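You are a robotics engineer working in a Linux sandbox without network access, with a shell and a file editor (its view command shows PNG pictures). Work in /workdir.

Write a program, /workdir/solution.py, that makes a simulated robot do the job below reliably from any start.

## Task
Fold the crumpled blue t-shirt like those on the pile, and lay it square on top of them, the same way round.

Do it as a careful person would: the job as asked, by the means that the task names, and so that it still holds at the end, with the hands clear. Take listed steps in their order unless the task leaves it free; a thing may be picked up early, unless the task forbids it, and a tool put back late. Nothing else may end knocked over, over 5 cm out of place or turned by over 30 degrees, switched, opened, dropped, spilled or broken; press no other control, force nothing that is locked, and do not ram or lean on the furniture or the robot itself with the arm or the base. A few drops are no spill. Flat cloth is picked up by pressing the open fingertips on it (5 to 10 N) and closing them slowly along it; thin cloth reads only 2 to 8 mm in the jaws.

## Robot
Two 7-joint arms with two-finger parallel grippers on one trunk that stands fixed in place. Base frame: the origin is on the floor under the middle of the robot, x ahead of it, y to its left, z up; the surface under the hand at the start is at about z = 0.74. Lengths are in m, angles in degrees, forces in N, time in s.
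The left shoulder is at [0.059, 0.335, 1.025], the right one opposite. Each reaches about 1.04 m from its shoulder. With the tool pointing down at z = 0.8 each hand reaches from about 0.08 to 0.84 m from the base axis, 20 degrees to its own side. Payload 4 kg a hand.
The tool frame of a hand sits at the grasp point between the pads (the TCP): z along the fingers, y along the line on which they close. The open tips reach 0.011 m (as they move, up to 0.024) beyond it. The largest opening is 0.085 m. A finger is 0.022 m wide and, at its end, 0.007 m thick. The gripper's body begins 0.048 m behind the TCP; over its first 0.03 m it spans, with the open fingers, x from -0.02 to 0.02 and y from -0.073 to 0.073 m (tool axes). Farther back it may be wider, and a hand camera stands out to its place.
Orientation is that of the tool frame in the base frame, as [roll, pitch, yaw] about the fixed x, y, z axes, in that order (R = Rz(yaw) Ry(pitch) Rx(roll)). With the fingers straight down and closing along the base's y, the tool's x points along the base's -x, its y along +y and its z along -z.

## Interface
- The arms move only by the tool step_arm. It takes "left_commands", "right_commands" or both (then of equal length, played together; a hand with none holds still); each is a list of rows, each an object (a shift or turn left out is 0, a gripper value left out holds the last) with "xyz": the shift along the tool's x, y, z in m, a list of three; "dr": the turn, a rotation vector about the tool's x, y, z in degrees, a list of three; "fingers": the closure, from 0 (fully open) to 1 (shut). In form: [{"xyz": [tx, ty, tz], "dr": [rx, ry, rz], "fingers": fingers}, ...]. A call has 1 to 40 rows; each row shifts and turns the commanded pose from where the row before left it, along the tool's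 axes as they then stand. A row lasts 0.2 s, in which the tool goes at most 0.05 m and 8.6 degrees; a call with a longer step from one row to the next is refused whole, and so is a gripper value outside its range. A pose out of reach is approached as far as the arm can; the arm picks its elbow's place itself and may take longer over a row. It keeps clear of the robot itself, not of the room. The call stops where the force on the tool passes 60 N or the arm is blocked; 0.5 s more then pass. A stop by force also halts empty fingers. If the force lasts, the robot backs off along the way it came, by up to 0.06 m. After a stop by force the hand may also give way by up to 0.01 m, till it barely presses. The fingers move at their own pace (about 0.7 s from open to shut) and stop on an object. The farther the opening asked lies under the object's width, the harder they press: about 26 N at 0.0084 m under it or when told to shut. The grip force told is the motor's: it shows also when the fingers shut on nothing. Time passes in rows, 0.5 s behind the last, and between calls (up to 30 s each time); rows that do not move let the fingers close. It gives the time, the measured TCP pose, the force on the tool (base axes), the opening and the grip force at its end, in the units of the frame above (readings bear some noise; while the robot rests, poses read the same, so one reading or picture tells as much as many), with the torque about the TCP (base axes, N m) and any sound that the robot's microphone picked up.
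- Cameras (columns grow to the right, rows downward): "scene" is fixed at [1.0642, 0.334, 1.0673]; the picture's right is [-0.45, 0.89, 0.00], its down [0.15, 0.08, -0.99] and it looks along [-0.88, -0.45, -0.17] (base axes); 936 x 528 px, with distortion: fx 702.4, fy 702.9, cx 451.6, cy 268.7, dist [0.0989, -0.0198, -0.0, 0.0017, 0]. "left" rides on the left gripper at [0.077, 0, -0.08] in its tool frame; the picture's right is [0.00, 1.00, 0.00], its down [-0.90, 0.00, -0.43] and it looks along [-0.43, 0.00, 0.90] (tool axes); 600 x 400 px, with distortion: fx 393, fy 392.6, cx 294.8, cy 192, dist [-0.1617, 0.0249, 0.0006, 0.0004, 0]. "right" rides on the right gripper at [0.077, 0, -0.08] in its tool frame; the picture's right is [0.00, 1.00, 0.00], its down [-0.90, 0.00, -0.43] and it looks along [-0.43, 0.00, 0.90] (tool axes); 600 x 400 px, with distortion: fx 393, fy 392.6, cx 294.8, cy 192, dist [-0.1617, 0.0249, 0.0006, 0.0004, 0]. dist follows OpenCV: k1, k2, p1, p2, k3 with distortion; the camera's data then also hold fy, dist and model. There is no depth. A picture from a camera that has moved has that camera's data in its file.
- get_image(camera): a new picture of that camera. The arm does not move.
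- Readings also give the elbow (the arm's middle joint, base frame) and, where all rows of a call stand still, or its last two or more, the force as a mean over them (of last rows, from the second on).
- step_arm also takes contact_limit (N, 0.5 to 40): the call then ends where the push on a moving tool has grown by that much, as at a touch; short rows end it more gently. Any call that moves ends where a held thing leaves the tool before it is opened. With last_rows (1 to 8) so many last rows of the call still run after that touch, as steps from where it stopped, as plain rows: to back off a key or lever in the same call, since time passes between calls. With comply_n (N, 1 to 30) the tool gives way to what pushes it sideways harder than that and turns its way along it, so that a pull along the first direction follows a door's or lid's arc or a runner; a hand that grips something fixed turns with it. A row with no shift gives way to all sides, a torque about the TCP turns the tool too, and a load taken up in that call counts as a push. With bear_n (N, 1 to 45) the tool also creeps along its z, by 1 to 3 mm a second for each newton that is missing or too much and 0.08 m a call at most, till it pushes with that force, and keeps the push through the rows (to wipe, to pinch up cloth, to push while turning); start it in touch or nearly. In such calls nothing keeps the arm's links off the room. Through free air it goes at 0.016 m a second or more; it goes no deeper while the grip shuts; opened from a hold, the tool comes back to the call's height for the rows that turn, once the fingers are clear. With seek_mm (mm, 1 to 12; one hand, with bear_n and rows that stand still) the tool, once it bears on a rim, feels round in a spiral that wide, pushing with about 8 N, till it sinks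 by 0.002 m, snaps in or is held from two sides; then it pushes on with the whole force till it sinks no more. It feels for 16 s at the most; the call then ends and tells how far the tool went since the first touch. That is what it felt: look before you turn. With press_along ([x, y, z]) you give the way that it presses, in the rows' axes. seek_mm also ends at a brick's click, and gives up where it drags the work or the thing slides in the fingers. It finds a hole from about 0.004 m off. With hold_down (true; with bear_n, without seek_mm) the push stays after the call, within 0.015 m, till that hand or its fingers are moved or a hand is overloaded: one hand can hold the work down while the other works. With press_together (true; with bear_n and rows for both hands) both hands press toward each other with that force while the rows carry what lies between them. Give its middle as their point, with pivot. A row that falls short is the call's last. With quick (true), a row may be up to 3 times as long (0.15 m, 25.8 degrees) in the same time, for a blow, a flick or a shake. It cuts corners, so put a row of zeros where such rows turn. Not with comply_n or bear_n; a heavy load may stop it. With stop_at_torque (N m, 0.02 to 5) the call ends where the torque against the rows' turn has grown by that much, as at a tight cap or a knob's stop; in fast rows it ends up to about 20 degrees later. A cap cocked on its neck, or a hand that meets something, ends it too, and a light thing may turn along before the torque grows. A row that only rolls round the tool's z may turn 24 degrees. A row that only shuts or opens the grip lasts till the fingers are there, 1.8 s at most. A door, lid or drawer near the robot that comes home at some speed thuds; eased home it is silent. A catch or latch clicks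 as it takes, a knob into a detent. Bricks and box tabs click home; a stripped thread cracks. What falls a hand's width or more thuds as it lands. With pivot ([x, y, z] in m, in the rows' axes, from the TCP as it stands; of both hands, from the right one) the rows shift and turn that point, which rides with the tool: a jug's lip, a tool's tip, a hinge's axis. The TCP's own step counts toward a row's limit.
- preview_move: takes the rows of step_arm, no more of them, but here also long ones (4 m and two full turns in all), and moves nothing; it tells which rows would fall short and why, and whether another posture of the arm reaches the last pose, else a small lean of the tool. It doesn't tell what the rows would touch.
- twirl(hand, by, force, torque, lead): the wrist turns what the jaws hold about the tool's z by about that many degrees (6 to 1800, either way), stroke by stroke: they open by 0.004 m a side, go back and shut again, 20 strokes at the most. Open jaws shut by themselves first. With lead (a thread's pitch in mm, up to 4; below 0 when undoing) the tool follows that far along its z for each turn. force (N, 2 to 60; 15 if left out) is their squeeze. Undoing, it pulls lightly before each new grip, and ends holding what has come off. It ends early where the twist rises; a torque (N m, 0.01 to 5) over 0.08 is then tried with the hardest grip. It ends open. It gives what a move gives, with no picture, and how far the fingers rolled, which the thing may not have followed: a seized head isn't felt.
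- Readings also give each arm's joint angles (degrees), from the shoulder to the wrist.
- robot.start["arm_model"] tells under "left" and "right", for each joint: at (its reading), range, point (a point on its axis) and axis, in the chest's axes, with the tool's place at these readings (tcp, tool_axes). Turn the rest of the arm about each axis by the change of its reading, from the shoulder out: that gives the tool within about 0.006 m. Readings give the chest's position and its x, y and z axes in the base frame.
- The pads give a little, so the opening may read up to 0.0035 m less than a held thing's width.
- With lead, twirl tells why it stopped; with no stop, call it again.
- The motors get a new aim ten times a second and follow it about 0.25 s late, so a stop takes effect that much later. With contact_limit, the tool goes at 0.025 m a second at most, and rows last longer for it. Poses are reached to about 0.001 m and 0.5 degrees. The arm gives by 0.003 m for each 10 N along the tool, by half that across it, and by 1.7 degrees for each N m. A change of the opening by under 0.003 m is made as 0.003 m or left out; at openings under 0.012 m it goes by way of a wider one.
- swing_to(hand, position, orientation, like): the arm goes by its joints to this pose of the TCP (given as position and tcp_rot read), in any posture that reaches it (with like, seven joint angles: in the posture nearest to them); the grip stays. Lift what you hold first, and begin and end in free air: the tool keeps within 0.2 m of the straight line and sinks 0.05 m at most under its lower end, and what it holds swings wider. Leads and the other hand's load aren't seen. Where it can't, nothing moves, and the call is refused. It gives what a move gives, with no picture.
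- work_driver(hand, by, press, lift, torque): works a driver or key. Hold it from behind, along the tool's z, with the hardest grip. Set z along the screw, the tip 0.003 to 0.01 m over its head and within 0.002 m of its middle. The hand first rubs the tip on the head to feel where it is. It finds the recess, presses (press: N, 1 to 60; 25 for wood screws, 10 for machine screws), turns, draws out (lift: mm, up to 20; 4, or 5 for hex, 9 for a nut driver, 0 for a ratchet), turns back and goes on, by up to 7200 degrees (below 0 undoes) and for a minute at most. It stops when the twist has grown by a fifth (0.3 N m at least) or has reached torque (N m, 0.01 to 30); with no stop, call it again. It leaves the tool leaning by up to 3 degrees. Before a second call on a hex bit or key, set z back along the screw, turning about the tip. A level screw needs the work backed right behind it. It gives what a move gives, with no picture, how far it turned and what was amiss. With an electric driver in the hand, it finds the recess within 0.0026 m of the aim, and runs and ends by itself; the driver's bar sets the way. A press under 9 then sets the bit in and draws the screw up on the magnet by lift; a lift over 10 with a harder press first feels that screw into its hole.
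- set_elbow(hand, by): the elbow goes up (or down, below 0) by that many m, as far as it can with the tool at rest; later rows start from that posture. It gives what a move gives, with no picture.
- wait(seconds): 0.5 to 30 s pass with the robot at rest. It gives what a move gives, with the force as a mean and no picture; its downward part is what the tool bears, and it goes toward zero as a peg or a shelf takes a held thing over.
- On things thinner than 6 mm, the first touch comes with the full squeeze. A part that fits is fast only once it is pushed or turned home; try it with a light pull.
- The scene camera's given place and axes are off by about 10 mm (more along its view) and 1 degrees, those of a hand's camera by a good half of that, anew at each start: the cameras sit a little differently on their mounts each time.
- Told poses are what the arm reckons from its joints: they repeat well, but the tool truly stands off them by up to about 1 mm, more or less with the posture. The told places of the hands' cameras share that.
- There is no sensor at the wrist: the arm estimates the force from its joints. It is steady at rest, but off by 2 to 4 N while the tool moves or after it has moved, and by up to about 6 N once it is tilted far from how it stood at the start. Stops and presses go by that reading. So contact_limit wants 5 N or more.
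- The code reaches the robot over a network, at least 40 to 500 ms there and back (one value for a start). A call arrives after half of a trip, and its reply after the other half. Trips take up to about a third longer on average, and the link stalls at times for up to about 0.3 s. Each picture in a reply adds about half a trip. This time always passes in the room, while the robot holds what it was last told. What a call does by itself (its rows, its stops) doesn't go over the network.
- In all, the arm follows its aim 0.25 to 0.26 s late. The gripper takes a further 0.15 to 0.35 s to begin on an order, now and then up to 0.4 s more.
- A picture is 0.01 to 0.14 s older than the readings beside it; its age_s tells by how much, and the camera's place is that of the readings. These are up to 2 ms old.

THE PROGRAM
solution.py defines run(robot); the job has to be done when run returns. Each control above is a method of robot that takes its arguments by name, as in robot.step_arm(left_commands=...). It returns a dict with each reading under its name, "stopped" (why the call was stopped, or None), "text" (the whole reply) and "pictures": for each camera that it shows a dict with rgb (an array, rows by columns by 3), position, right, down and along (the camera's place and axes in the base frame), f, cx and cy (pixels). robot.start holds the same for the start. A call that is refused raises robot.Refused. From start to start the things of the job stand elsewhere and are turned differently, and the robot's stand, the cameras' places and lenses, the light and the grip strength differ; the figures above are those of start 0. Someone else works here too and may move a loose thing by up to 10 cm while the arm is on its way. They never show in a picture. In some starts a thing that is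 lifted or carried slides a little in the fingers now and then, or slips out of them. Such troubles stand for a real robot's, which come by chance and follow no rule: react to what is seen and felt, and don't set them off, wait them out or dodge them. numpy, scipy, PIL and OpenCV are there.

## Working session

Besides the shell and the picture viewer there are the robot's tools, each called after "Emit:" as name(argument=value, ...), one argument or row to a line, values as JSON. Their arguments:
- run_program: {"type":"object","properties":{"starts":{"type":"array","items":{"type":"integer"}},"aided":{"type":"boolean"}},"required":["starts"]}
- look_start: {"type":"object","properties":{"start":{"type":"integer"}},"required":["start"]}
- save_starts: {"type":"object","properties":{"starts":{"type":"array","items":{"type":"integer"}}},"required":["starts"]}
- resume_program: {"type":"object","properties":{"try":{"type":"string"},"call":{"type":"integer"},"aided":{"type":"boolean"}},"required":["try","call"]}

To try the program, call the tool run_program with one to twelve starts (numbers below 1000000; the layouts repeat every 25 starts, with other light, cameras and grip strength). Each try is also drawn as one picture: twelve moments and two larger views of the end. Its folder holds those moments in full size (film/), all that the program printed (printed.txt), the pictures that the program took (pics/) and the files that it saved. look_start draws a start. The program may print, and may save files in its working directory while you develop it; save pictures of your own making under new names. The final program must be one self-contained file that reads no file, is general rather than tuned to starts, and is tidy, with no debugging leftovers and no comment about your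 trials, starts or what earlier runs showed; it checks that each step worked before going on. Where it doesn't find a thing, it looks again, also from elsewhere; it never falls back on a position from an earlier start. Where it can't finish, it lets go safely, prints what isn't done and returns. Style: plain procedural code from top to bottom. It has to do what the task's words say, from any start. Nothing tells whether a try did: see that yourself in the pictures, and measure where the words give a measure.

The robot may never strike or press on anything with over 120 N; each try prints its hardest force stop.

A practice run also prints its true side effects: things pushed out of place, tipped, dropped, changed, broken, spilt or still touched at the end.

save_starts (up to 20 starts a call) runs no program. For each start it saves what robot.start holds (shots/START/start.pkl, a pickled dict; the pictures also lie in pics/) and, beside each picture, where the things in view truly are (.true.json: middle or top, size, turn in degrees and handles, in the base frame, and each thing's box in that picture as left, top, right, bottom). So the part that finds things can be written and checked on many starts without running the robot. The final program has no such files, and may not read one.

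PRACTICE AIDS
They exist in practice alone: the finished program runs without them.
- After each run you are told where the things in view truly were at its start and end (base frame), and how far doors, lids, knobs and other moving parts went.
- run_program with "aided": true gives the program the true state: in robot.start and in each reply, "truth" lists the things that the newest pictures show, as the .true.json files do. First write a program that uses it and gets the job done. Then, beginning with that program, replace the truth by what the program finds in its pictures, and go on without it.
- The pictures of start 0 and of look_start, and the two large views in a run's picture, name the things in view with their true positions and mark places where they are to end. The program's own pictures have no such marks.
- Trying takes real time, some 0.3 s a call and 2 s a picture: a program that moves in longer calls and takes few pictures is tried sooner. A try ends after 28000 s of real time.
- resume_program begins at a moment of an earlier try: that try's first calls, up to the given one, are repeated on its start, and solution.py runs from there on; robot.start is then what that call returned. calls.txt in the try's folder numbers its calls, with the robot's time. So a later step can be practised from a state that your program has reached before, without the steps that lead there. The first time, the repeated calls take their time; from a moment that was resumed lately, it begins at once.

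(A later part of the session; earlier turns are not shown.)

Emit:
run_program(
  starts=[620,601,612,619,602,609,635,643,663,654,689,683],
  aided=true,
)

```text
start 620: the program ran to its end; ended at 618 s after 199 calls; force stops 0; side effects: none; picture: runs/025_start620/film.png
truly, at the start (base frame, m): works t-shirt middle [0.477, -0.332, 0.77], its own corners (two of the hem, then the upper outer ends) [[0.402, -0.344, 0.742], [0.444, -0.438, 0.741], [0.565, -0.312, 0.741], [0.308, -0.373, 0.741]], the middle of its top edge [0.484, -0.298, 0.742], 16% lying open; folded works t-shirt middle [0.439, -0.74, 0.789], turned -90.0 degrees; folded works t-shirt middle [0.45, -0.732, 0.769], turned -89.0 degrees; folded works t-shirt middle [0.446, -0.742, 0.749], turned -91.0 degrees
truly, at the end (base frame, m): works t-shirt middle [0.53, -0.189, 0.762], its own corners (two of the hem, then the upper outer ends) [[0.45, -0.001, 0.742], [0.477, -0.409, 0.743], [0.55, -0.487, 0.741], [0.589, 0.071, 0.778]], the middle of its top edge [0.604, -0.157, 0.742], 25% lying open

start 601: the program ran to its end; ended at 796 s after 250 calls; force stops 0; side effects: none; picture: runs/025_start601/film.png
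truly, at the start (base frame, m): works t-shirt middle [0.559, 0.282, 0.77], its own corners (two of the hem, then the upper outer ends) [[0.49, 0.248, 0.742], [0.559, 0.171, 0.741], [0.637, 0.327, 0.741], [0.41, 0.193, 0.741]], the middle of its top edge [0.556, 0.316, 0.742], 16% lying open; folded works t-shirt middle [0.489, -0.19, 0.789], turned -90.0 degrees; folded works t-shirt middle [0.5, -0.182, 0.769], turned -89.0 degrees; folded works t-shirt middle [0.496, -0.192, 0.749], turned -91.0 degrees
truly, at the end (base frame, m): works t-shirt middle [0.463, -0.186, 0.813], its own corners (two of the hem, then the upper outer ends) [[0.546, -0.094, 0.806], [0.532, -0.277, 0.803], [0.572, -0.259, 0.8], [0.565, -0.104, 0.805]], the middle of its top edge [0.673, -0.174, 0.798], 31% lying open

start 612: the program ran to its end; ended at 719 s after 230 calls; force stops 0; side effects: none; picture: runs/025_start612/film.png
truly, at the start (base frame, m): works t-shirt middle [0.466, -0.155, 0.77], its own corners (two of the hem, then the upper outer ends) [[0.391, -0.174, 0.742], [0.444, -0.263, 0.741], [0.55, -0.126, 0.741], [0.302, -0.213, 0.741]], the middle of its top edge [0.469, -0.12, 0.742], 16% lying open; folded works t-shirt middle [0.439, -0.54, 0.789], turned -90.0 degrees; folded works t-shirt middle [0.45, -0.532, 0.769], turned -89.0 degrees; folded works t-shirt middle [0.446, -0.542, 0.749], turned -91.0 degrees
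truly, at the end (base frame, m): works t-shirt middle [0.406, -0.537, 0.815], its own corners (two of the hem, then the upper outer ends) [[0.514, -0.467, 0.811], [0.507, -0.644, 0.8], [0.507, -0.628, 0.812], [0.495, -0.472, 0.818]], the middle of its top edge [0.596, -0.514, 0.8], 30% lying open

start 619: the program ran to its end; ended at 1067 s after 293 calls; force stops 1, the hardest at 60 N; side effects: none; picture: runs/025_start619/film.png
truly, at the start (base frame, m): works t-shirt middle [0.612, -0.14, 0.77], its own corners (two of the hem, then the upper outer ends) [[0.548, -0.182, 0.742], [0.625, -0.25, 0.741], [0.683, -0.086, 0.741], [0.475, -0.247, 0.741]], the middle of its top edge [0.604, -0.107, 0.742], 16% lying open; folded works t-shirt middle [0.589, -0.64, 0.789], turned -90.0 degrees
truly, at the end (base frame, m): works t-shirt middle [0.558, 0.061, 0.745], its own corners (two of the hem, then the upper outer ends) [[0.667, -0.017, 0.746], [0.424, -0.333, 0.743], [0.885, -0.069, 0.75], [0.397, 0.436, 0.757]], the middle of its top edge [0.722, 0.276, 0.742], 70% lying open

start 602: the program ran to its end; ended at 566 s after 190 calls; force stops 0; side effects: none; picture: runs/025_start602/film.png
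truly, at the start (base frame, m): works t-shirt middle [0.521, -0.016, 0.77], its own corners (two of the hem, then the upper outer ends) [[0.458, -0.06, 0.742], [0.538, -0.125, 0.741], [0.591, 0.041, 0.741], [0.387, -0.126, 0.741]], the middle of its top edge [0.512, 0.018, 0.742], 16% lying open; folded works t-shirt middle [0.489, -0.39, 0.789], turned -90.0 degrees; folded works t-shirt middle [0.5, -0.382, 0.769], turned -89.0 degrees; folded works t-shirt middle [0.496, -0.392, 0.749], turned -91.0 degrees
truly, at the end (base frame, m): works t-shirt middle [0.466, -0.388, 0.812], its own corners (two of the hem, then the upper outer ends) [[0.558, -0.332, 0.808], [0.574, -0.483, 0.804], [0.568, -0.464, 0.814], [0.55, -0.331, 0.817]], the middle of its top edge [0.67, -0.388, 0.801], 31% lying open

start 609: the program ran to its end; ended at 911 s after 261 calls; force stops 0; side effects: none; picture: runs/025_start609/film.png
truly, at the start (base frame, m): works t-shirt middle [0.477, 0.037, 0.77], its own corners (two of the hem, then the upper outer ends) [[0.401, 0.034, 0.742], [0.432, -0.064, 0.741], [0.567, 0.046, 0.741], [0.305, 0.016, 0.741]], the middle of its top edge [0.488, 0.069, 0.742], 16% lying open; folded works t-shirt middle [0.439, -0.44, 0.789], turned -90.0 degrees; folded works t-shirt middle [0.45, -0.432, 0.769], turned -89.0 degrees; folded works t-shirt middle [0.446, -0.442, 0.749], turned -91.0 degrees
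truly, at the end (base frame, m): works t-shirt middle [0.411, -0.444, 0.813], its own corners (two of the hem, then the upper outer ends) [[0.527, -0.375, 0.808], [0.494, -0.522, 0.802], [0.508, -0.513, 0.805], [0.519, -0.362, 0.812]], the middle of its top edge [0.615, -0.457, 0.8], 31% lying open; folded works t-shirt middle [0.439, -0.44, 0.789], turned -90.0 degrees; folded works t-shirt middle [0.45, -0.432, 0.769], turned -89.0 degrees; folded works t-shirt middle [0.446, -0.442, 0.749], turned -91.0 degrees

start 635: the program ran to its end; ended at 577 s after 188 calls; force stops 0; side effects: none; picture: runs/025_start635/film.png
truly, at the start (base frame, m): works t-shirt middle [0.55, 0.468, 0.771], its own corners (two of the hem, then the upper outer ends) [[0.474, 0.466, 0.742], [0.505, 0.367, 0.741], [0.64, 0.477, 0.741], [0.378, 0.448, 0.741]], the middle of its top edge [0.562, 0.5, 0.742], 16% lying open; folded works t-shirt middle [0.439, 0.06, 0.789], turned -90.0 degrees; folded works t-shirt middle [0.45, 0.068, 0.769], turned -89.0 degrees; folded works t-shirt middle [0.446, 0.058, 0.749], turned -91.0 degrees
truly, at the end (base frame, m): works t-shirt middle [0.412, 0.046, 0.815], its own corners (two of the hem, then the upper outer ends) [[0.525, 0.14, 0.804], [0.513, -0.067, 0.811], [0.491, -0.006, 0.815], [0.508, 0.102, 0.82]], the middle of its top edge [0.601, 0.044, 0.8], 29% lying open

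start 643: the program ran to its end; ended at 700 s after 230 calls; force stops 0; side effects: none; picture: runs/025_start643/film.png
truly, at the start (base frame, m): works t-shirt middle [0.502, -0.105, 0.77], its own corners (two of the hem, then the upper outer ends) [[0.433, -0.139, 0.742], [0.502, -0.216, 0.741], [0.579, -0.06, 0.741], [0.353, -0.195, 0.741]], the middle of its top edge [0.499, -0.071, 0.742], 16% lying open; folded works t-shirt middle [0.489, -0.59, 0.789], turned -90.0 degrees; folded works t-shirt middle [0.5, -0.582, 0.769], turned -89.0 degrees; folded works t-shirt middle [0.496, -0.592, 0.749], turned -91.0 degrees
truly, at the end (base frame, m): works t-shirt middle [0.452, -0.595, 0.813], its own corners (two of the hem, then the upper outer ends) [[0.537, -0.522, 0.801], [0.546, -0.665, 0.805], [0.563, -0.675, 0.8], [0.534, -0.523, 0.817]], the middle of its top edge [0.658, -0.593, 0.8], 30% lying open

start 663: the program ran to its end; ended at 420 s after 142 calls; force stops 0; side effects: none; picture: runs/025_start663/film.png
truly, at the start (base frame, m): works t-shirt middle [0.538, -0.056, 0.77], its own corners (two of the hem, then the upper outer ends) [[0.463, -0.07, 0.742], [0.51, -0.162, 0.741], [0.625, -0.032, 0.741], [0.371, -0.103, 0.741]], the middle of its top edge [0.544, -0.022, 0.742], 16% lying open; folded works t-shirt middle [0.539, -0.54, 0.789], turned -90.0 degrees; folded works t-shirt middle [0.55, -0.532, 0.769], turned -89.0 degrees; folded works t-shirt middle [0.546, -0.542, 0.749], turned -91.0 degrees
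truly, at the end (base frame, m): works t-shirt middle [0.495, -0.539, 0.812], its own corners (two of the hem, then the upper outer ends) [[0.61, -0.462, 0.807], [0.622, -0.637, 0.809], [0.587, -0.625, 0.822], [0.554, -0.468, 0.819]], the middle of its top edge [0.686, -0.529, 0.801], 30% lying open

start 654: the program ran to its end; ended at 367 s after 123 calls; force stops 0; side effects: none; picture: runs/025_start654/film.png
truly, at the start (base frame, m): works t-shirt middle [0.523, 0.043, 0.77], its own corners (two of the hem, then the upper outer ends) [[0.451, 0.017, 0.742], [0.511, -0.067, 0.741], [0.605, 0.079, 0.741], [0.365, -0.03, 0.741]], the middle of its top edge [0.523, 0.077, 0.742], 16% lying open; folded works t-shirt middle [0.539, -0.44, 0.789], turned -90.0 degrees; folded works t-shirt middle [0.55, -0.432, 0.769], turned -89.0 degrees; folded works t-shirt middle [0.546, -0.442, 0.749], turned -91.0 degrees
truly, at the end (base frame, m): works t-shirt middle [0.508, -0.445, 0.813], its own corners (two of the hem, then the upper outer ends) [[0.635, -0.357, 0.811], [0.592, -0.502, 0.801], [0.595, -0.522, 0.81], [0.612, -0.359, 0.816]], the middle of its top edge [0.703, -0.449, 0.8], 29% lying open

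start 689: the program ran to its end; ended at 717 s after 219 calls; force stops 0; side effects: none; picture: runs/025_start689/film.png
truly, at the start (base frame, m): works t-shirt middle [0.554, 0.339, 0.77], its own corners (two of the hem, then the upper outer ends) [[0.501, 0.283, 0.742], [0.593, 0.235, 0.741], [0.61, 0.408, 0.741], [0.446, 0.202, 0.741]], the middle of its top edge [0.539, 0.37, 0.742], 16% lying open; folded works t-shirt middle [0.489, -0.09, 0.789], turned -90.0 degrees; folded works t-shirt middle [0.5, -0.082, 0.769], turned -89.0 degrees; folded works t-shirt middle [0.496, -0.092, 0.749], turned -91.0 degrees
truly, at the end (base frame, m): works t-shirt middle [0.466, -0.095, 0.814], its own corners (two of the hem, then the upper outer ends) [[0.571, -0.035, 0.801], [0.539, -0.189, 0.805], [0.563, -0.154, 0.8], [0.57, -0.028, 0.806]], the middle of its top edge [0.672, -0.105, 0.801], 29% lying open

start 683: the program ran to its end; ended at 753 s after 244 calls; force stops 0; side effects: none; picture: runs/025_start683/film.png
truly, at the start (base frame, m): works t-shirt middle [0.494, 0.07, 0.77], its own corners (two of the hem, then the upper outer ends) [[0.417, 0.065, 0.742], [0.451, -0.032, 0.741], [0.583, 0.082, 0.741], [0.322, 0.044, 0.741]], the middle of its top edge [0.504, 0.103, 0.742], 16% lying open; folded works t-shirt middle [0.439, -0.34, 0.789], turned -90.0 degrees; folded works t-shirt middle [0.45, -0.332, 0.769], turned -89.0 degrees; folded works t-shirt middle [0.446, -0.342, 0.749], turned -91.0 degrees
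truly, at the end (base frame, m): works t-shirt middle [0.42, 0.27, 0.746], its own corners (two of the hem, then the upper outer ends) [[0.742, 0.501, 0.746], [0.741, 0.05, 0.746], [0.274, -0.069, 0.743], [0.253, 0.605, 0.742]], the middle of its top edge [0.394, 0.275, 0.746], 72% lying open; folded works t-shirt middle [0.439, -0.34, 0.789], turned -90.0 degrees; folded works t-shirt middle [0.45, -0.332, 0.769], turned -89.0 degrees; folded works t-shirt middle [0.446, -0.342, 0.749], turned -91.0 degrees
```

```bash
cd /workdir; cat > dev/story.py <<'E'
import sys,re,glob
for d in sorted(glob.glob('runs/%s_*'%sys.argv[1])):
    if len(sys.argv)>2 and d.split('start')[1] not in sys.argv[2:]: continue
    out=[]
    for l in open(d+'/log.txt'):
        if l.startswith('> take_two_tips'): out.append('T')
        elif l.startswith('> lay_out'): out.append('hem' if ' 0.640 ' in l else 'lay')
        elif l.startswith('  view') and 'spread_shirt' in l: out.append('[%s:%s]'%(l.split()[1],l.split()[-2][1:]))
        elif l.startswith('< unflatness'): out.append('u'+l.split()[-1][2:])
        elif l.startswith('< find_collar ['): out.append('C')
        elif l.startswith('> fold_in_half'): out.append('HALF')
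        elif l.startswith('> fold_sleeve') and 'left' in l: out.append('SIDES')
        elif l.startswith('> lay_on_pile'): out.append('PILE('+l.split()[2]+')')
        elif l.startswith('> take_off'): out.append('OFF')
        elif l.startswith('< refind_pile False'): out.append('nopile')
        elif l.startswith(('Setback','The ','Traceback')): out.append('\n    !'+l.strip()[:110]+'\n   ')
        elif l.startswith('  verdict'): out.append('\n    '+l.strip())
    print(d.split('start')[1],' '.join(out))
E
python3 dev/story.py 025
```

```text
601 [25:.16] T lay [40:.69] hem [49:.93] u012 SIDES HALF PILE(t=257) 
    verdict logo [0.018, -0.012] turn -3.2 beyond 0.019 [0.139, 0.139, 0.138, 0.136, 0.137, 0.136, 0.136, 0.135] [0.141, 0.138, 0.142, 0.145, 0.151, 0.156, 0.156, 0.157] 
    !Setback: forced.
    OFF [111:.18] T lay [126:.54] T lay [141:.42] T lay [156:.54] C T lay [171:.52] C lay [180:.75] hem [189:.89] u021 SIDES HALF PILE(t=732) 
    verdict logo [0.047, 0.003] turn 0.9 beyond 0.018 [0.139, 0.14, 0.144, 0.147, 0.151, 0.148, 0.148, 0.146] [0.131, 0.132, 0.142, 0.143, 0.139, 0.138, 0.136, 0.137] 
    !Setback: the shirt does not lie square on the pile.
    
    !The job is not done: the shirt does not lie square on the pile.
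   
602 [17:.16] T lay [32:.69] hem [41:.92] u011 SIDES HALF PILE(t=225) 
    verdict logo [0.012, -0.005] turn -4.6 beyond 0.018 [0.142, 0.145, 0.149, 0.148, 0.147, 0.141, 0.138, 0.135] [0.134, 0.137, 0.142, 0.144, 0.149, 0.154, 0.152, 0.149] 
    !Setback: forced.
    OFF [102:.14] T lay [117:.46] T lay [132:.72] hem [141:.92] u017 SIDES HALF PILE(t=536) 
    verdict logo [0.033, 0.001] turn -0.3 beyond 0.012 [0.14, 0.137, 0.141, 0.142, 0.143, 0.145, 0.142, 0.14] [0.136, 0.135, 0.136, 0.136, 0.141, 0.141, 0.142, 0.139] 
    !The shirt lies folded on the pile.
   
609 [17:.16] T lay [32:.68] C lay [41:.74] hem 
    !Setback: the cloth slipped out of the fingers.
    [53:.26] T lay [68:.53] C lay [77:.76] hem [86:.92] u025 lay [95:.86] u073 T lay [110:.42] T lay [125:.34] C T lay [140:.4] C T lay 
    !Setback: a hand did not get to its place.
    [157:.3] T lay [172:.55] C lay [181:.75] hem [190:.79] u037 lay [199:.83] u073 hem [208:.91] u011 SIDES HALF PILE(t=866) 
    verdict logo [0.021, -0.013] turn -3.7 beyond 0.019 [0.144, 0.141, 0.14, 0.14, 0.139, 0.141, 0.14, 0.139] [0.139, 0.137, 0.142, 0.146, 0.149, 0.152, 0.152, 0.153] 
    !Setback: forced.
    
    !The job is not done: forced.
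   
612 [17:.16] T lay [32:.7] hem [41:.92] u010 SIDES HALF PILE(t=233) 
    verdict logo [0.019, 0.005] turn 1.7 beyond 0.016 [0.138, 0.136, 0.141, 0.143, 0.144, 0.144, 0.143, 0.141] [0.13, 0.129, 0.133, 0.14, 0.144, 0.143, 0.141, 0.139] 
    !Setback: forced.
    OFF [103:.16] T lay [118:.48] T lay [133:.47] T lay [148:.64] C T lay [163:.64] C lay [172:.76] hem [181:.91] u012 SIDES HALF PILE(t=688) 
    verdict logo [0.007, 0.016] turn -0.1 beyond 0.015 [0.143, 0.142, 0.146, 0.147, 0.149, 0.152, 0.153, 0.151] [0.127, 0.128, 0.135, 0.139, 0.14, 0.144, 0.141, 0.141] 
    !The shirt lies folded on the pile.
   
619 [14:.16] T lay [29:.72] T lay [44:.7] C T lay [59:.69] C lay [68:.75] hem [77:.92] u015 SIDES HALF PILE(t=427) 
    verdict logo [0.016, 0.01] turn 4.7 beyond 0.015 [0.14, 0.136, 0.139, 0.139, 0.141, 0.142, 0.141, 0.142] [0.137, 0.134, 0.138, 0.137, 0.137, 0.142, 0.142, 0.143] 
    !Setback: forced.
    OFF [154:.12] T lay [169:.54] T lay [184:.52] C T lay [199:.33] T lay [214:.66] C lay [223:.74] u256 T lay [238:.66] C T lay [253:.73] C lay [262:.73] T lay [277:.69] C T lay 
    !Setback: the shirt does not lie flat.
    
    !The job is not done: the shirt does not lie flat.
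   
620 [17:.16] T lay [32:.71] hem [41:.91] u013 SIDES HALF PILE(t=242) 
    verdict logo [0.03, -0.005] turn -0.1 beyond 0.020 [0.15, 0.146, 0.147, 0.147, 0.147, 0.147, 0.147, 0.144] [0.138, 0.14, 0.146, 0.152, 0.158, 0.157, 0.149, 0.147] 
    !Setback: forced.
    OFF [118:.16] T lay [133:.47] C T lay 
    !Setback: a hand did not get to its place.
    [151:.29] C lay [160:.42] C T lay [175:.36] T lay [190:.5] C lay 
    !Setback: a hand did not get to its place.
    
    !The job is not done: a hand did not get to its place.
   
635 [22:.16] T lay [37:.69] hem [46:.9] u014 SIDES 
    !Setback: forced.
    [83:.48] T lay [98:.67] C T lay [113:.73] C lay [122:.74] hem [131:.91] u011 SIDES HALF PILE(t=525) 
    verdict logo [0.024, -0.005] turn -2.2 beyond 0.017 [0.14, 0.136, 0.135, 0.135, 0.135, 0.133, 0.135, 0.134] [0.136, 0.136, 0.143, 0.149, 0.147, 0.147, 0.15, 0.148] 
    !The shirt lies folded on the pile.
   
643 [17:.16] T lay [32:.73] hem [41:.9] u010 SIDES 
    !Setback: forced.
    [78:.51] T lay [93:.47] C T lay [108:.41] T lay [123:.76] hem [132:.87] T lay [147:.65] C lay [156:.75] hem [165:.9] u014 SIDES HALF PILE(t=655) 
    verdict logo [0.03, 0.0] turn -2.0 beyond 0.021 [0.139, 0.135, 0.137, 0.138, 0.137, 0.137, 0.136, 0.134] [0.131, 0.129, 0.135, 0.138, 0.144, 0.145, 0.147, 0.151] 
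    !The shirt lies folded on the pile.
   
654 [14:.16] T lay [29:.71] hem 
    !Setback: forced slip.
    [41:.2] T lay [56:.58] C lay [65:.77] hem [74:.9] u015 SIDES HALF PILE(t=338) 
    verdict logo [0.02, -0.007] turn -5.7 beyond 0.024 [0.138, 0.139, 0.141, 0.138, 0.138, 0.137, 0.139, 0.136] [0.132, 0.133, 0.135, 0.142, 0.148, 0.153, 0.157, 0.156] 
    !The shirt lies folded on the pile.
   
663 [17:.16] T lay [32:.73] hem 
    !Setback: forced slip.
    [44:.18] T lay [59:.55] C lay [68:.73] hem [77:.91] u012 SIDES HALF PILE(t=372) 
    verdict logo [-0.0, 0.004] turn 3.2 beyond 0.019 [0.147, 0.147, 0.144, 0.145, 0.142, 0.141, 0.139, 0.137] [0.136, 0.133, 0.137, 0.143, 0.143, 0.146, 0.142, 0.14] 
    !The shirt lies folded on the pile.
   
683 [17:.16] T lay [32:.66] C lay [41:.73] hem [50:.91] u013 SIDES HALF PILE(t=257) 
    !Setback: forced slip.
    [103:.11] T lay [118:.59] C lay [127:.73] hem [136:.9] u016 SIDES HALF PILE(t=520) 
    verdict logo [0.011, -0.001] turn -2.2 beyond 0.030 [0.138, 0.138, 0.139, 0.138, 0.14, 0.139, 0.138, 0.136] [0.132, 0.133, 0.133, 0.136, 0.145, 0.149, 0.15, 0.151] 
    !Setback: the shirt does not lie square on the pile.
    OFF [198:.15] T lay [213:.35] T lay [228:.63] C lay [237:.73] hem 
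    !Setback: a hand did not get to its place.
    
    !The job is not done: a hand did not get to its place.
   
689 [22:.16] T lay [37:.61] T lay [52:.6] C T lay [67:.75] hem [76:.9] u019 SIDES HALF PILE(t=382) 
    !Setback: forced slip.
    [129:.13] T lay [144:.61] C lay [153:.73] hem [162:.92] u018 SIDES HALF PILE(t=664) 
    verdict logo [0.035, -0.005] turn -2.5 beyond 0.015 [0.135, 0.138, 0.139, 0.138, 0.14, 0.139, 0.136, 0.135] [0.139, 0.134, 0.131, 0.13, 0.135, 0.137, 0.136, 0.135] 
    !The shirt lies folded on the pile.
   
```

```bash
cd /workdir && wc -l dev/main.py && cat dev/mk.sh dev/var.py && ls runs | tail -15
```

```text
892 dev/main.py
#!/bin/bash
cd /workdir; cat dev/main.py dev/wrap2.py dev/var.py > solution.py
def _variant(n):
    global PATIENCE, check_on_pile, fold_in_half, carry
    PATIENCE = 600
    kind = n // 25 % 4
    state = {"done": False}
    c0, f0, k0 = check_on_pile, fold_in_half, carry
    def once():
        first = not state["done"]; state["done"] = True
        if first: print("FORCED", kind)
        return first
    if kind == 0:
        def check_on_pile(robot, pile):
            try:
                c0(robot, pile)
            except Setback:
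                state["done"] = True; raise
            if once(): raise Setback("forced")
    if kind == 1:
        def fold_in_half(*a):
            if once(): raise Setback("forced")
            f0(*a)
    if kind >= 2:
        def carry(robot, ways, step=0.046):
            k0(robot, ways, step)
            f = _sys._getframe(1)
            hem = f.f_code.co_name == "lay_out" and f.f_locals["run_up"] > 0
            pile = f.f_code.co_name == "lay_on_pile" and "frame" in f.f_locals
            if (hem if kind == 2 else pile) and once():
                play(robot, {"left": [(*pose("left"), 0.5)] * 4})
                raise Setback("forced slip")
024_start556
024_start564
024_start591
025_start601
025_start602
025_start609
025_start612
025_start619
025_start620
025_start635
025_start643
025_start654
025_start663
025_start683
025_start689
```

```bash
cd /workdir && sed -n 1,420p dev/main.py
```

```text
"""Spreads the crumpled t-shirt out, folds it like those on the pile and lays it on them.

A stance of a hand is [x, y, z of its fingertips, yaw, tilt to +x, tilt to +y]; with all angles 0 the fingers
point down and close along y.
A frame on the table is [x, y, angle]; places in it are given as (along, across), across being to the left.
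"""
import cv2
import numpy as np
from scipy import ndimage
from scipy.optimize import least_squares
from scipy.spatial import cKDTree
from scipy.spatial.transform import Rotation

HANDS = ("left", "right")
SIDE = {"left": 1, "right": -1}
OTHER = {"left": "right", "right": "left"}
SHOULDER = {"left": np.array([0.059, 0.335, 1.025]), "right": np.array([0.059, -0.335, 1.025])}
UPPER_ARM, FOREARM, HAND, FINGERTIP = 0.421, 0.314, 0.332, 0.022
FAR_REACH = 0.945
UP = np.array([0, 0, 1.0, 0, 0, 0])
TABLE = 0.74
HELD = 0.0015
PATIENCE = 1200

# The flat shirt, along from the tips of its collar and across from its middle.
LENGTH, HALF_WIDTH = 0.685, 0.236
SLEEVE_TIP = (0.162, 0.354)
COLLAR_LINE = ((0.022, 0.0), (0.018, 0.04), (0.0, 0.075), (0.018, 0.095))
SHOULDER_LINE = ((0.033, 0.13), (0.06, 0.19))

CELL = 0.002
GRID = np.dstack(np.meshgrid(np.arange(1.2, 0.05, -CELL), np.arange(1.25, -1.15, -CELL), indexing="ij"))

readings = {}
mounts = {hand: np.zeros(6) for hand in HANDS}


class Setback(Exception):
    """A step did not work."""


# Frames

def place(frame, along, across):
    c, s = np.cos(np.radians(frame[2])), np.sin(np.radians(frame[2]))
    return np.stack([frame[0] + c * along - s * across, frame[1] + s * along + c * across], axis=-1)


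def measure(frame, points):
    c, s = np.cos(np.radians(frame[2])), np.sin(np.radians(frame[2]))
    x, y = points[..., 0] - frame[0], points[..., 1] - frame[1]
    return c * x + s * y, c * y - s * x


def bearing(vector):
    return np.degrees(np.arctan2(vector[1], vector[0]))


def distance(a, b):
    return np.linalg.norm(np.asarray(a)[..., :2] - np.asarray(b)[..., :2], axis=-1)


def beyond(pile, points):
    """How far points lie outside the pile's outline (below 0: inside)."""
    along, across = measure(pile["frame"], points)
    return np.maximum(np.abs(along) - pile["length"] / 2, np.abs(across) - pile["width"] / 2)


# Moving the arms

def pose(hand):
    """The place of the fingertips and the tool's axes."""
    axes = Rotation.from_euler("xyz", readings[hand + "_tcp_rot"], degrees=True).as_matrix()
    return readings[hand + "_position"] + FINGERTIP * axes[:, 2], axes


def attitude(yaw, tilt_x, tilt_y):
    turn = Rotation.from_rotvec([tilt_y, -tilt_x, 0], degrees=True) * Rotation.from_euler("z", yaw, degrees=True)
    return turn.as_matrix() @ np.diag([1.0, -1.0, -1.0])


def stance(hand):
    position, axes = pose(hand)
    lean = np.hypot(axes[0, 2], axes[1, 2])
    tilt = axes[:2, 2] / max(lean, 1e-9) * np.degrees(np.arctan2(lean, -axes[2, 2]))
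    rest = attitude(0, *tilt).T @ axes
    return np.r_[position, bearing([rest[0, 0], -rest[1, 0]]), tilt]


def holds(hand):
    return HELD <= readings[hand + "_gripper_width"] < 0.02


def within_reach(hand, wanted):
    """The stance, tilted toward or away from the shoulder as the arm needs, and by how much it still misses."""
    wanted = np.r_[wanted, np.zeros(6 - len(wanted))]
    arm = wanted[:3] - SHOULDER[hand]
    added = np.arange(-50, 121, 0.5)
    tilt = wanted[4:] + added[:, None] * arm[:2] / np.linalg.norm(arm[:2])
    lean = np.radians(np.linalg.norm(tilt, axis=1)) + 1e-9
    fingers = np.column_stack([np.radians(tilt) * (np.sin(lean) / lean)[:, None], -np.cos(lean)])
    wrist = arm - HAND * fingers
    span = np.linalg.norm(wrist, axis=1)
    outward = wrist / span[:, None]
    upward = np.array([0, 0, 1.0]) - outward * outward[:, 2:]
    upward /= np.linalg.norm(upward, axis=1)[:, None]
    forearm = np.arccos(np.clip((span ** 2 + FOREARM ** 2 - UPPER_ARM ** 2) / (2 * span * FOREARM), -1, 1))
    bend = np.degrees(np.arctan2(-(fingers * upward).sum(1), (fingers * outward).sum(1)) - forearm)
    too_flat = np.degrees(lean) - 55 - 350 * max(wanted[2] - TABLE - 0.027, 0)
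    miss = (np.maximum(span - 0.71, 0) + np.maximum(0.28 - span, 0)
            + 0.005 * np.maximum(np.abs(bend - 59) - 47, 0) + 0.02 * np.maximum(too_flat, 0))
    best = np.argmin(3000 * miss + np.abs(added))
    return np.r_[wanted[:4], tilt[best]], miss[best]


def play(robot, tracks, **options):
    """Runs each hand's track of (position, axes, closure) in one call and tells why it stopped, if it did."""
    commands = {}
    for hand, track in tracks.items():
        position, axes = pose(hand)
        rows = commands[hand + "_commands"] = []
        for next_position, next_axes, closure in track:
            shift = next_position - position - FINGERTIP * (next_axes[:, 2] - axes[:, 2])
            rows.append({"xyz": (axes.T @ shift).tolist(),
                         "dr": Rotation.from_matrix(axes.T @ next_axes).as_rotvec(degrees=True).tolist()})
            if closure is not None:
                rows[-1]["fingers"] = closure
            position, axes = next_position, next_axes
    try:
        readings.update(robot.step_arm(**commands, **options))
    except robot.Refused as refusal:
        raise Setback(f"a move was refused: {refusal}")
    return readings["stopped"]


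def travel(robot, ways, step=0.046, closure=None, **options):
    """Moves the hands together through their lists of stances, by at most `step` a row (one value, or one a leg)."""
    legs = len(next(iter(ways.values())))
    marks = np.linspace(0, legs, 30 * legs + 1)
    paths, rows = {}, 0
    for hand, way in ways.items():
        corners = np.vstack([stance(hand)] + [np.r_[goal, np.zeros(6 - len(goal))] for goal in way])
        path = np.column_stack([np.interp(marks, np.arange(legs + 1), column) for column in corners.T])
        path = paths[hand] = np.vstack([path[0]] + [within_reach(hand, goal)[0] for goal in path[1:]])
        turns = Rotation.from_matrix([attitude(*goal[3:]) for goal in path])
        shifts = np.linalg.norm(np.diff(path[:, :3], axis=0), axis=1) / np.repeat(np.broadcast_to(step, legs), 30)
        rows = np.maximum(rows, np.maximum(shifts, np.degrees((turns[:-1].inv() * turns[1:]).magnitude()) / 8))
    clock = np.r_[0, np.cumsum(rows + 1e-6)]
    ticks = np.linspace(0, clock[-1], int(clock[-1]) + 2)
    tracks = {}
    for hand, path in paths.items():
        goals = np.column_stack([np.interp(ticks, clock, column) for column in path.T])
        tracks[hand] = [(goal[:3], attitude(*goal[3:]), closure) for goal in goals]
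    for first in range(1, len(ticks), 39):
        stopped = play(robot, {hand: track[max(first - 1, 1):first + 39] for hand, track in tracks.items()}, **options)
        if stopped and "contact_limit" in options:
            return
        if stopped and closure is None:
            raise Setback(stopped)
        if stopped:
            break
    if any(np.linalg.norm(pose(hand)[0] - path[-1, :3]) > 0.04 for hand, path in paths.items()):
        raise Setback("a hand did not get to its place")


def face_forward(robot):
    """Swings each arm in front of its shoulder, with the hand's camera on the far side of the fingers."""
    for hand in sorted(HANDS, key=lambda hand: SIDE[hand] * stance(hand)[1]):
        for height in (1.1, 1.2, 1.0):
            try:
                readings.update(robot.swing_to(hand=hand, position=[0.45, SHOULDER[hand][1], height],
                                               orientation=[180, 0, 0], like=[0, 8, 0, 93, 0, 79, 0]))
                break
            except robot.Refused:
                continue


def release(robot, hands, onward=(0.0, 0.0), rise=0.06, closure=0.6):
    """Opens the fingers, strokes on by `onward` to lay the loose end flat, and rises."""
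    shifts = [np.zeros(3)]
    if np.any(onward):
        shifts += [np.r_[onward, 0] * k / 3 for k in (1, 2, 3)]
    shifts += [np.r_[onward, rise * k / 3] for k in (1, 2, 3)]
    for _ in range(2):
        if not play(robot, {hand: [(pose(hand)[0] + shift, pose(hand)[1], closure) for shift in shifts] for hand in hands}):
            return


def pinch(robot, spots, toward, closure=0.5, press=8, height=TABLE):
    """Takes up the cloth at each hand's (place, yaw); a hand that misses tries again a little nearer to `toward`."""
    for hover in (0.08, 0.02, 0.02):
        ways = {}
        for hand, (spot, yaw) in spots.items():
            goal = within_reach(hand, [*spot, height + 0.02, yaw])[0]
            lean = np.hypot(*goal[4:])
            if lean > 6 and abs(yaw) < 45:
                goal[3] = bearing(spot - SHOULDER[hand][:2])
            goal[2] = height + 0.009 + 0.011 * np.sin(np.radians(lean))
            ways[hand] = [goal + hover * UP, goal]
        travel(robot, ways, closure=closure)
        down = -np.mean([pose(hand)[1][2] for hand in spots], axis=0)
        play(robot, {hand: [(*pose(hand), amount) for amount in [closure] * 5 + [1.0] * 2] for hand in spots},
             bear_n=press, press_along=(down / np.linalg.norm(down)).tolist())
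        spots = {hand: (spot + 0.008 * (toward - spot) / distance(toward, spot), yaw)
                 for hand, (spot, yaw) in spots.items() if not holds(hand)}
        if not spots:
            return
        release(robot, spots, rise=0.02, closure=closure)
    raise Setback("the fingers found no cloth")


def carry(robot, ways, step=0.046):
    """Travels with cloth in the hands and checks that it is still there."""
    travel(robot, ways, step)
    if not all(holds(hand) for hand in ways):
        raise Setback("the cloth slipped out of the fingers")


def carry_over(robot, goals, lift):
    """Carries the pinched cloth in an arch to each hand's goal, ending `lift` higher than it began."""
    ways = {}
    for hand, goal in goals.items():
        shift = np.r_[goal - stance(hand)[:2], 0, 0, 0, 0]
        ways[hand] = [stance(hand) + k * shift + UP * (0.4 * np.linalg.norm(shift) * np.sin(np.pi * k) ** 0.9 + k * lift)
                      for k in (0.1, 0.3, 0.5, 0.7, 0.9, 0.9999)]
    carry(robot, ways, 0.03)


def abreast(frame, gap, stops, yaw=0):
    """Ways for both hands, `gap` apart across the frame, through stops given as (along, z)."""
    return {hand: [[*place(frame, along, SIDE[hand] * gap / 2), z, frame[2] + SIDE[hand] * yaw] for along, z in stops]
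            for hand in HANDS}


def hand_gap():
    return distance(stance("left"), stance("right"))


# Pictures as maps of the table

def camera_axes(picture):
    return np.column_stack([picture["right"], picture["down"], picture["along"]])


def remounted(picture, error):
    """The picture with its camera turned and shifted by the error of its mount."""
    axes = camera_axes(picture) @ Rotation.from_rotvec(error[:3]).as_matrix()
    return dict(picture, position=picture["position"] + camera_axes(picture) @ error[3:],
                right=axes[:, 0], down=axes[:, 1], along=axes[:, 2])


def take_picture(robot, hand):
    return dict(robot.get_image(camera=hand)["pictures"][hand], hand=hand)


def rectified(picture, z):
    """The picture as a map of the level plane at z, with where it is seen and the picture's row of each cell."""
    picture = remounted(picture, mounts[picture["hand"]])
    rays = (np.dstack([GRID, np.full(GRID.shape[:2], z)]) - picture["position"]) @ camera_axes(picture)
    x, y = np.moveaxis(rays[..., :2] / np.maximum(rays[..., 2:], 1e-3), 2, 0)
    k1, k2, p1, p2, k3 = picture["dist"]
    r2 = x * x + y * y
    radial = 1 + r2 * (k1 + r2 * (k2 + r2 * k3))
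    u = picture["f"] * (x * radial + 2 * p1 * x * y + p2 * (r2 + 2 * x * x)) + picture["cx"]
    v = picture["fy"] * (y * radial + p1 * (r2 + 2 * y * y) + 2 * p2 * x * y) + picture["cy"]
    rows, columns = picture["rgb"].shape[:2]
    seen = (rays[..., 2] > 0.02) & (r2 < 1.6) & (u >= 0) & (u <= columns - 1) & (v >= 0) & (v <= rows - 1)
    image = cv2.remap(picture["rgb"].astype(np.float32), u.astype(np.float32), v.astype(np.float32), cv2.INTER_LINEAR)
    return image * seen[..., None], seen, v / rows


def blueness(image):
    image = cv2.GaussianBlur(image, (0, 0), 0.8)
    return (image[..., 2] - image[..., 0]) / (image[..., 2] + image[..., 0] + 30)


def morph(mask, operation, cells):
    disk = cv2.getStructuringElement(cv2.MORPH_ELLIPSE, (cells, cells))
    return cv2.morphologyEx(mask.astype(np.uint8), operation, disk) > 0


def plan_view(pictures, z):
    """One map from several pictures: each cell from the nearest camera whose own fingers don't hide it."""
    plan, best = np.zeros(GRID.shape[:2] + (3,), np.float32), np.full(GRID.shape[:2], np.inf)
    for picture in pictures:
        image, seen, row = rectified(picture, z)
        fingers = morph(morph((np.abs(blueness(image)) < 0.15) & (row > 0.55), cv2.MORPH_OPEN, 7), cv2.MORPH_DILATE, 15)
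        cost = distance(GRID, picture["position"]) / (picture["position"][2] - z) + 3 * fingers
        use = seen & (cost < best)
        plan[use], best[use] = image[use], cost[use]
    return plan


def cloth_mask(image):
    blue = blueness(image)
    mask = (blue > 0.05) & morph(blue > 0.25, cv2.MORPH_DILATE, 5)
    return ndimage.binary_fill_holes(morph(mask, cv2.MORPH_OPEN, 3))


def largest(mask):
    labels, count = ndimage.label(mask)
    return labels == 1 + np.argmax(np.bincount(labels.ravel())[1:]) if count else mask


def outline(mask):
    contour = max(cv2.findContours(mask.astype(np.uint8), cv2.RETR_EXTERNAL, cv2.CHAIN_APPROX_NONE)[0], key=cv2.contourArea)
    return GRID[contour[:, 0, 1], contour[:, 0, 0]]


def find_logo(image, mask):
    return largest(morph(mask, cv2.MORPH_ERODE, 9) & (blueness(image) < -0.1) & (image[..., 1] > 0.7 * image[..., 0]))


def find_print(image, mask):
    """The frame of the shirt's print, at the yellow logo and pointing to the collar, or None."""
    logo = find_logo(image, mask)
    if logo.sum() * CELL ** 2 < 0.001:
        return None
    middle = GRID[logo].mean(0)
    text = morph(mask, cv2.MORPH_ERODE, 9) & ~morph(logo, cv2.MORPH_DILATE, 7) & (distance(GRID, middle) < 0.13)
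    text &= (blueness(image) < 0.2) & (image[..., 1] > 0.6 * np.median(image[..., 1][logo]))
    if text.sum() * CELL ** 2 < 0.0003:
        return None
    points = GRID[text] - GRID[text].mean(0)
    normal = np.linalg.eigh(points.T @ points)[1][:, 0]
    return np.r_[middle, bearing(normal * np.sign(normal @ (middle - GRID[text].mean(0))))]


def side_edge(points, frame, hand, along):
    """How far an outline reaches to a hand's side of the frame at `along`."""
    t, s = measure(frame, points)
    return np.max(SIDE[hand] * s[np.abs(t - along) < 0.008], initial=0.0)


def widths(points, frame, stations):
    return np.array([sum(side_edge(points, frame, hand, along) for hand in HANDS) for along in stations])


def ends(points, frame, across):
    """Where an outline begins and ends along the frame at `across`."""
    t, s = measure(frame, points)
    t = t[np.abs(s - across) < 0.008]
    return (t.min(), t.max()) if len(t) else (0.0, 0.0)


def centred(points, frame, stations):
    """The frame, set midway between the sides that an outline has at these stations."""
    middles = [(side_edge(points, frame, "left", t) - side_edge(points, frame, "right", t)) / 2 for t in stations]
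    slope, offset = np.polyfit(stations, middles, 1)
    return np.r_[place(frame, 0, offset), frame[2] + np.degrees(np.arctan(slope))]


# The cameras' mounts, from the grain of the table as seen from several places

def grain(picture):
    image, seen, _ = rectified(picture, TABLE)
    bare = morph(seen & (blueness(image) < -0.12), cv2.MORPH_ERODE, 27).astype(np.float32)
    light = np.log(image.sum(2) + 20) * bare
    fine, coarse = [cv2.GaussianBlur(light, (0, 0), size) / (cv2.GaussianBlur(bare, (0, 0), size) + 1e-6) for size in (1.5, 5)]
    return np.clip(fine - coarse, -0.02, 0.02) * bare, bare


def grain_matches(first, second, half=24, search=22):
    """Pairs of places at which two maps show the same patch of grain."""
    shared = cv2.blur(first[1] * second[1], (2 * half, 2 * half))
    wide, found = half + search, []
    for r in range(wide, GRID.shape[0] - wide, half):
        for c in range(wide, GRID.shape[1] - wide, half):
            if shared[r, c] > 0.7:
                score = cv2.matchTemplate(second[0][r - wide:r + wide + 1, c - wide:c + wide + 1],
                                          first[0][r - half:r + half + 1, c - half:c + half + 1], cv2.TM_CCOEFF_NORMED)
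                peak = np.maximum(score - 0.9 * score.max(), 0)
                if score.max() > 0.35 and ndimage.label(peak)[1] == 1:
                    found.append([GRID[r, c], GRID[r, c] - CELL * (np.array(ndimage.center_of_mass(peak)) - search)])
    return np.reshape(found, (-1, 2, 2))


def calibrate(pictures):
    mounts.update({hand: np.zeros(6) for hand in HANDS})
    grains = [grain(picture) for picture in pictures]
    pairs = [(i, j, grain_matches(grains[i], grains[j])) for i in range(len(pictures)) for j in range(i)]
    usual = np.tile([0.006] * 3 + [0.004] * 3, 2)

    def truly(picture, places, errors):
        true = remounted(picture, errors.reshape(2, 6)[HANDS.index(picture["hand"])])
        rays = np.column_stack([places, np.full(len(places), TABLE)]) - picture["position"]
        rays = rays @ camera_axes(picture) @ camera_axes(true).T
        return true["position"][:2] + rays[:, :2] * (TABLE - true["position"][2]) / rays[:, 2:]

    def misfit(errors):
        gaps = [truly(pictures[i], found[:, 0], errors) - truly(pictures[j], found[:, 1], errors) for i, j, found in pairs]
        return np.r_[errors / usual / 2, np.concatenate(gaps).ravel() / 0.003]

    errors = np.zeros(12)
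    for loss in ("soft_l1", "cauchy"):
        errors = least_squares(misfit, errors, loss=loss, x_scale=usual).x
    mounts.update(zip(HANDS, errors.reshape(2, 6)))


# Finding the table, the pile and the shirt

def lookout(hand, x, y, tilt):
    """A high stance with this tilt over (x, y), or as near to it as the hand easily gets."""
    y = SIDE[hand] * max(SIDE[hand] * y, -0.1)
    out = distance([x - HAND * np.sin(np.radians(tilt)), y], SHOULDER[hand])
    z = SHOULDER[hand][2] - HAND * np.cos(np.radians(tilt)) + np.sqrt(max(0.7 ** 2 - out ** 2, 0))
    return [x, y, np.clip(z, 1.18, 1.34), 0, tilt]


def lane_lookout(hand, lane):
    return lookout(hand, lane[0] + 0.22, place(lane, 0.25, 0)[1] + SIDE[hand] * 0.15, 34)


def overview(robot, left, right):
    """Pictures from both hands' cameras at these stances."""
    travel(robot, {hand: [stance(hand) + UP * max(0.95 - stance(hand)[2], 0), goal]
                   for hand, goal in zip(HANDS, (left, right))}, closure=0.0)
    return [take_picture(robot, hand) for hand in HANDS]
```

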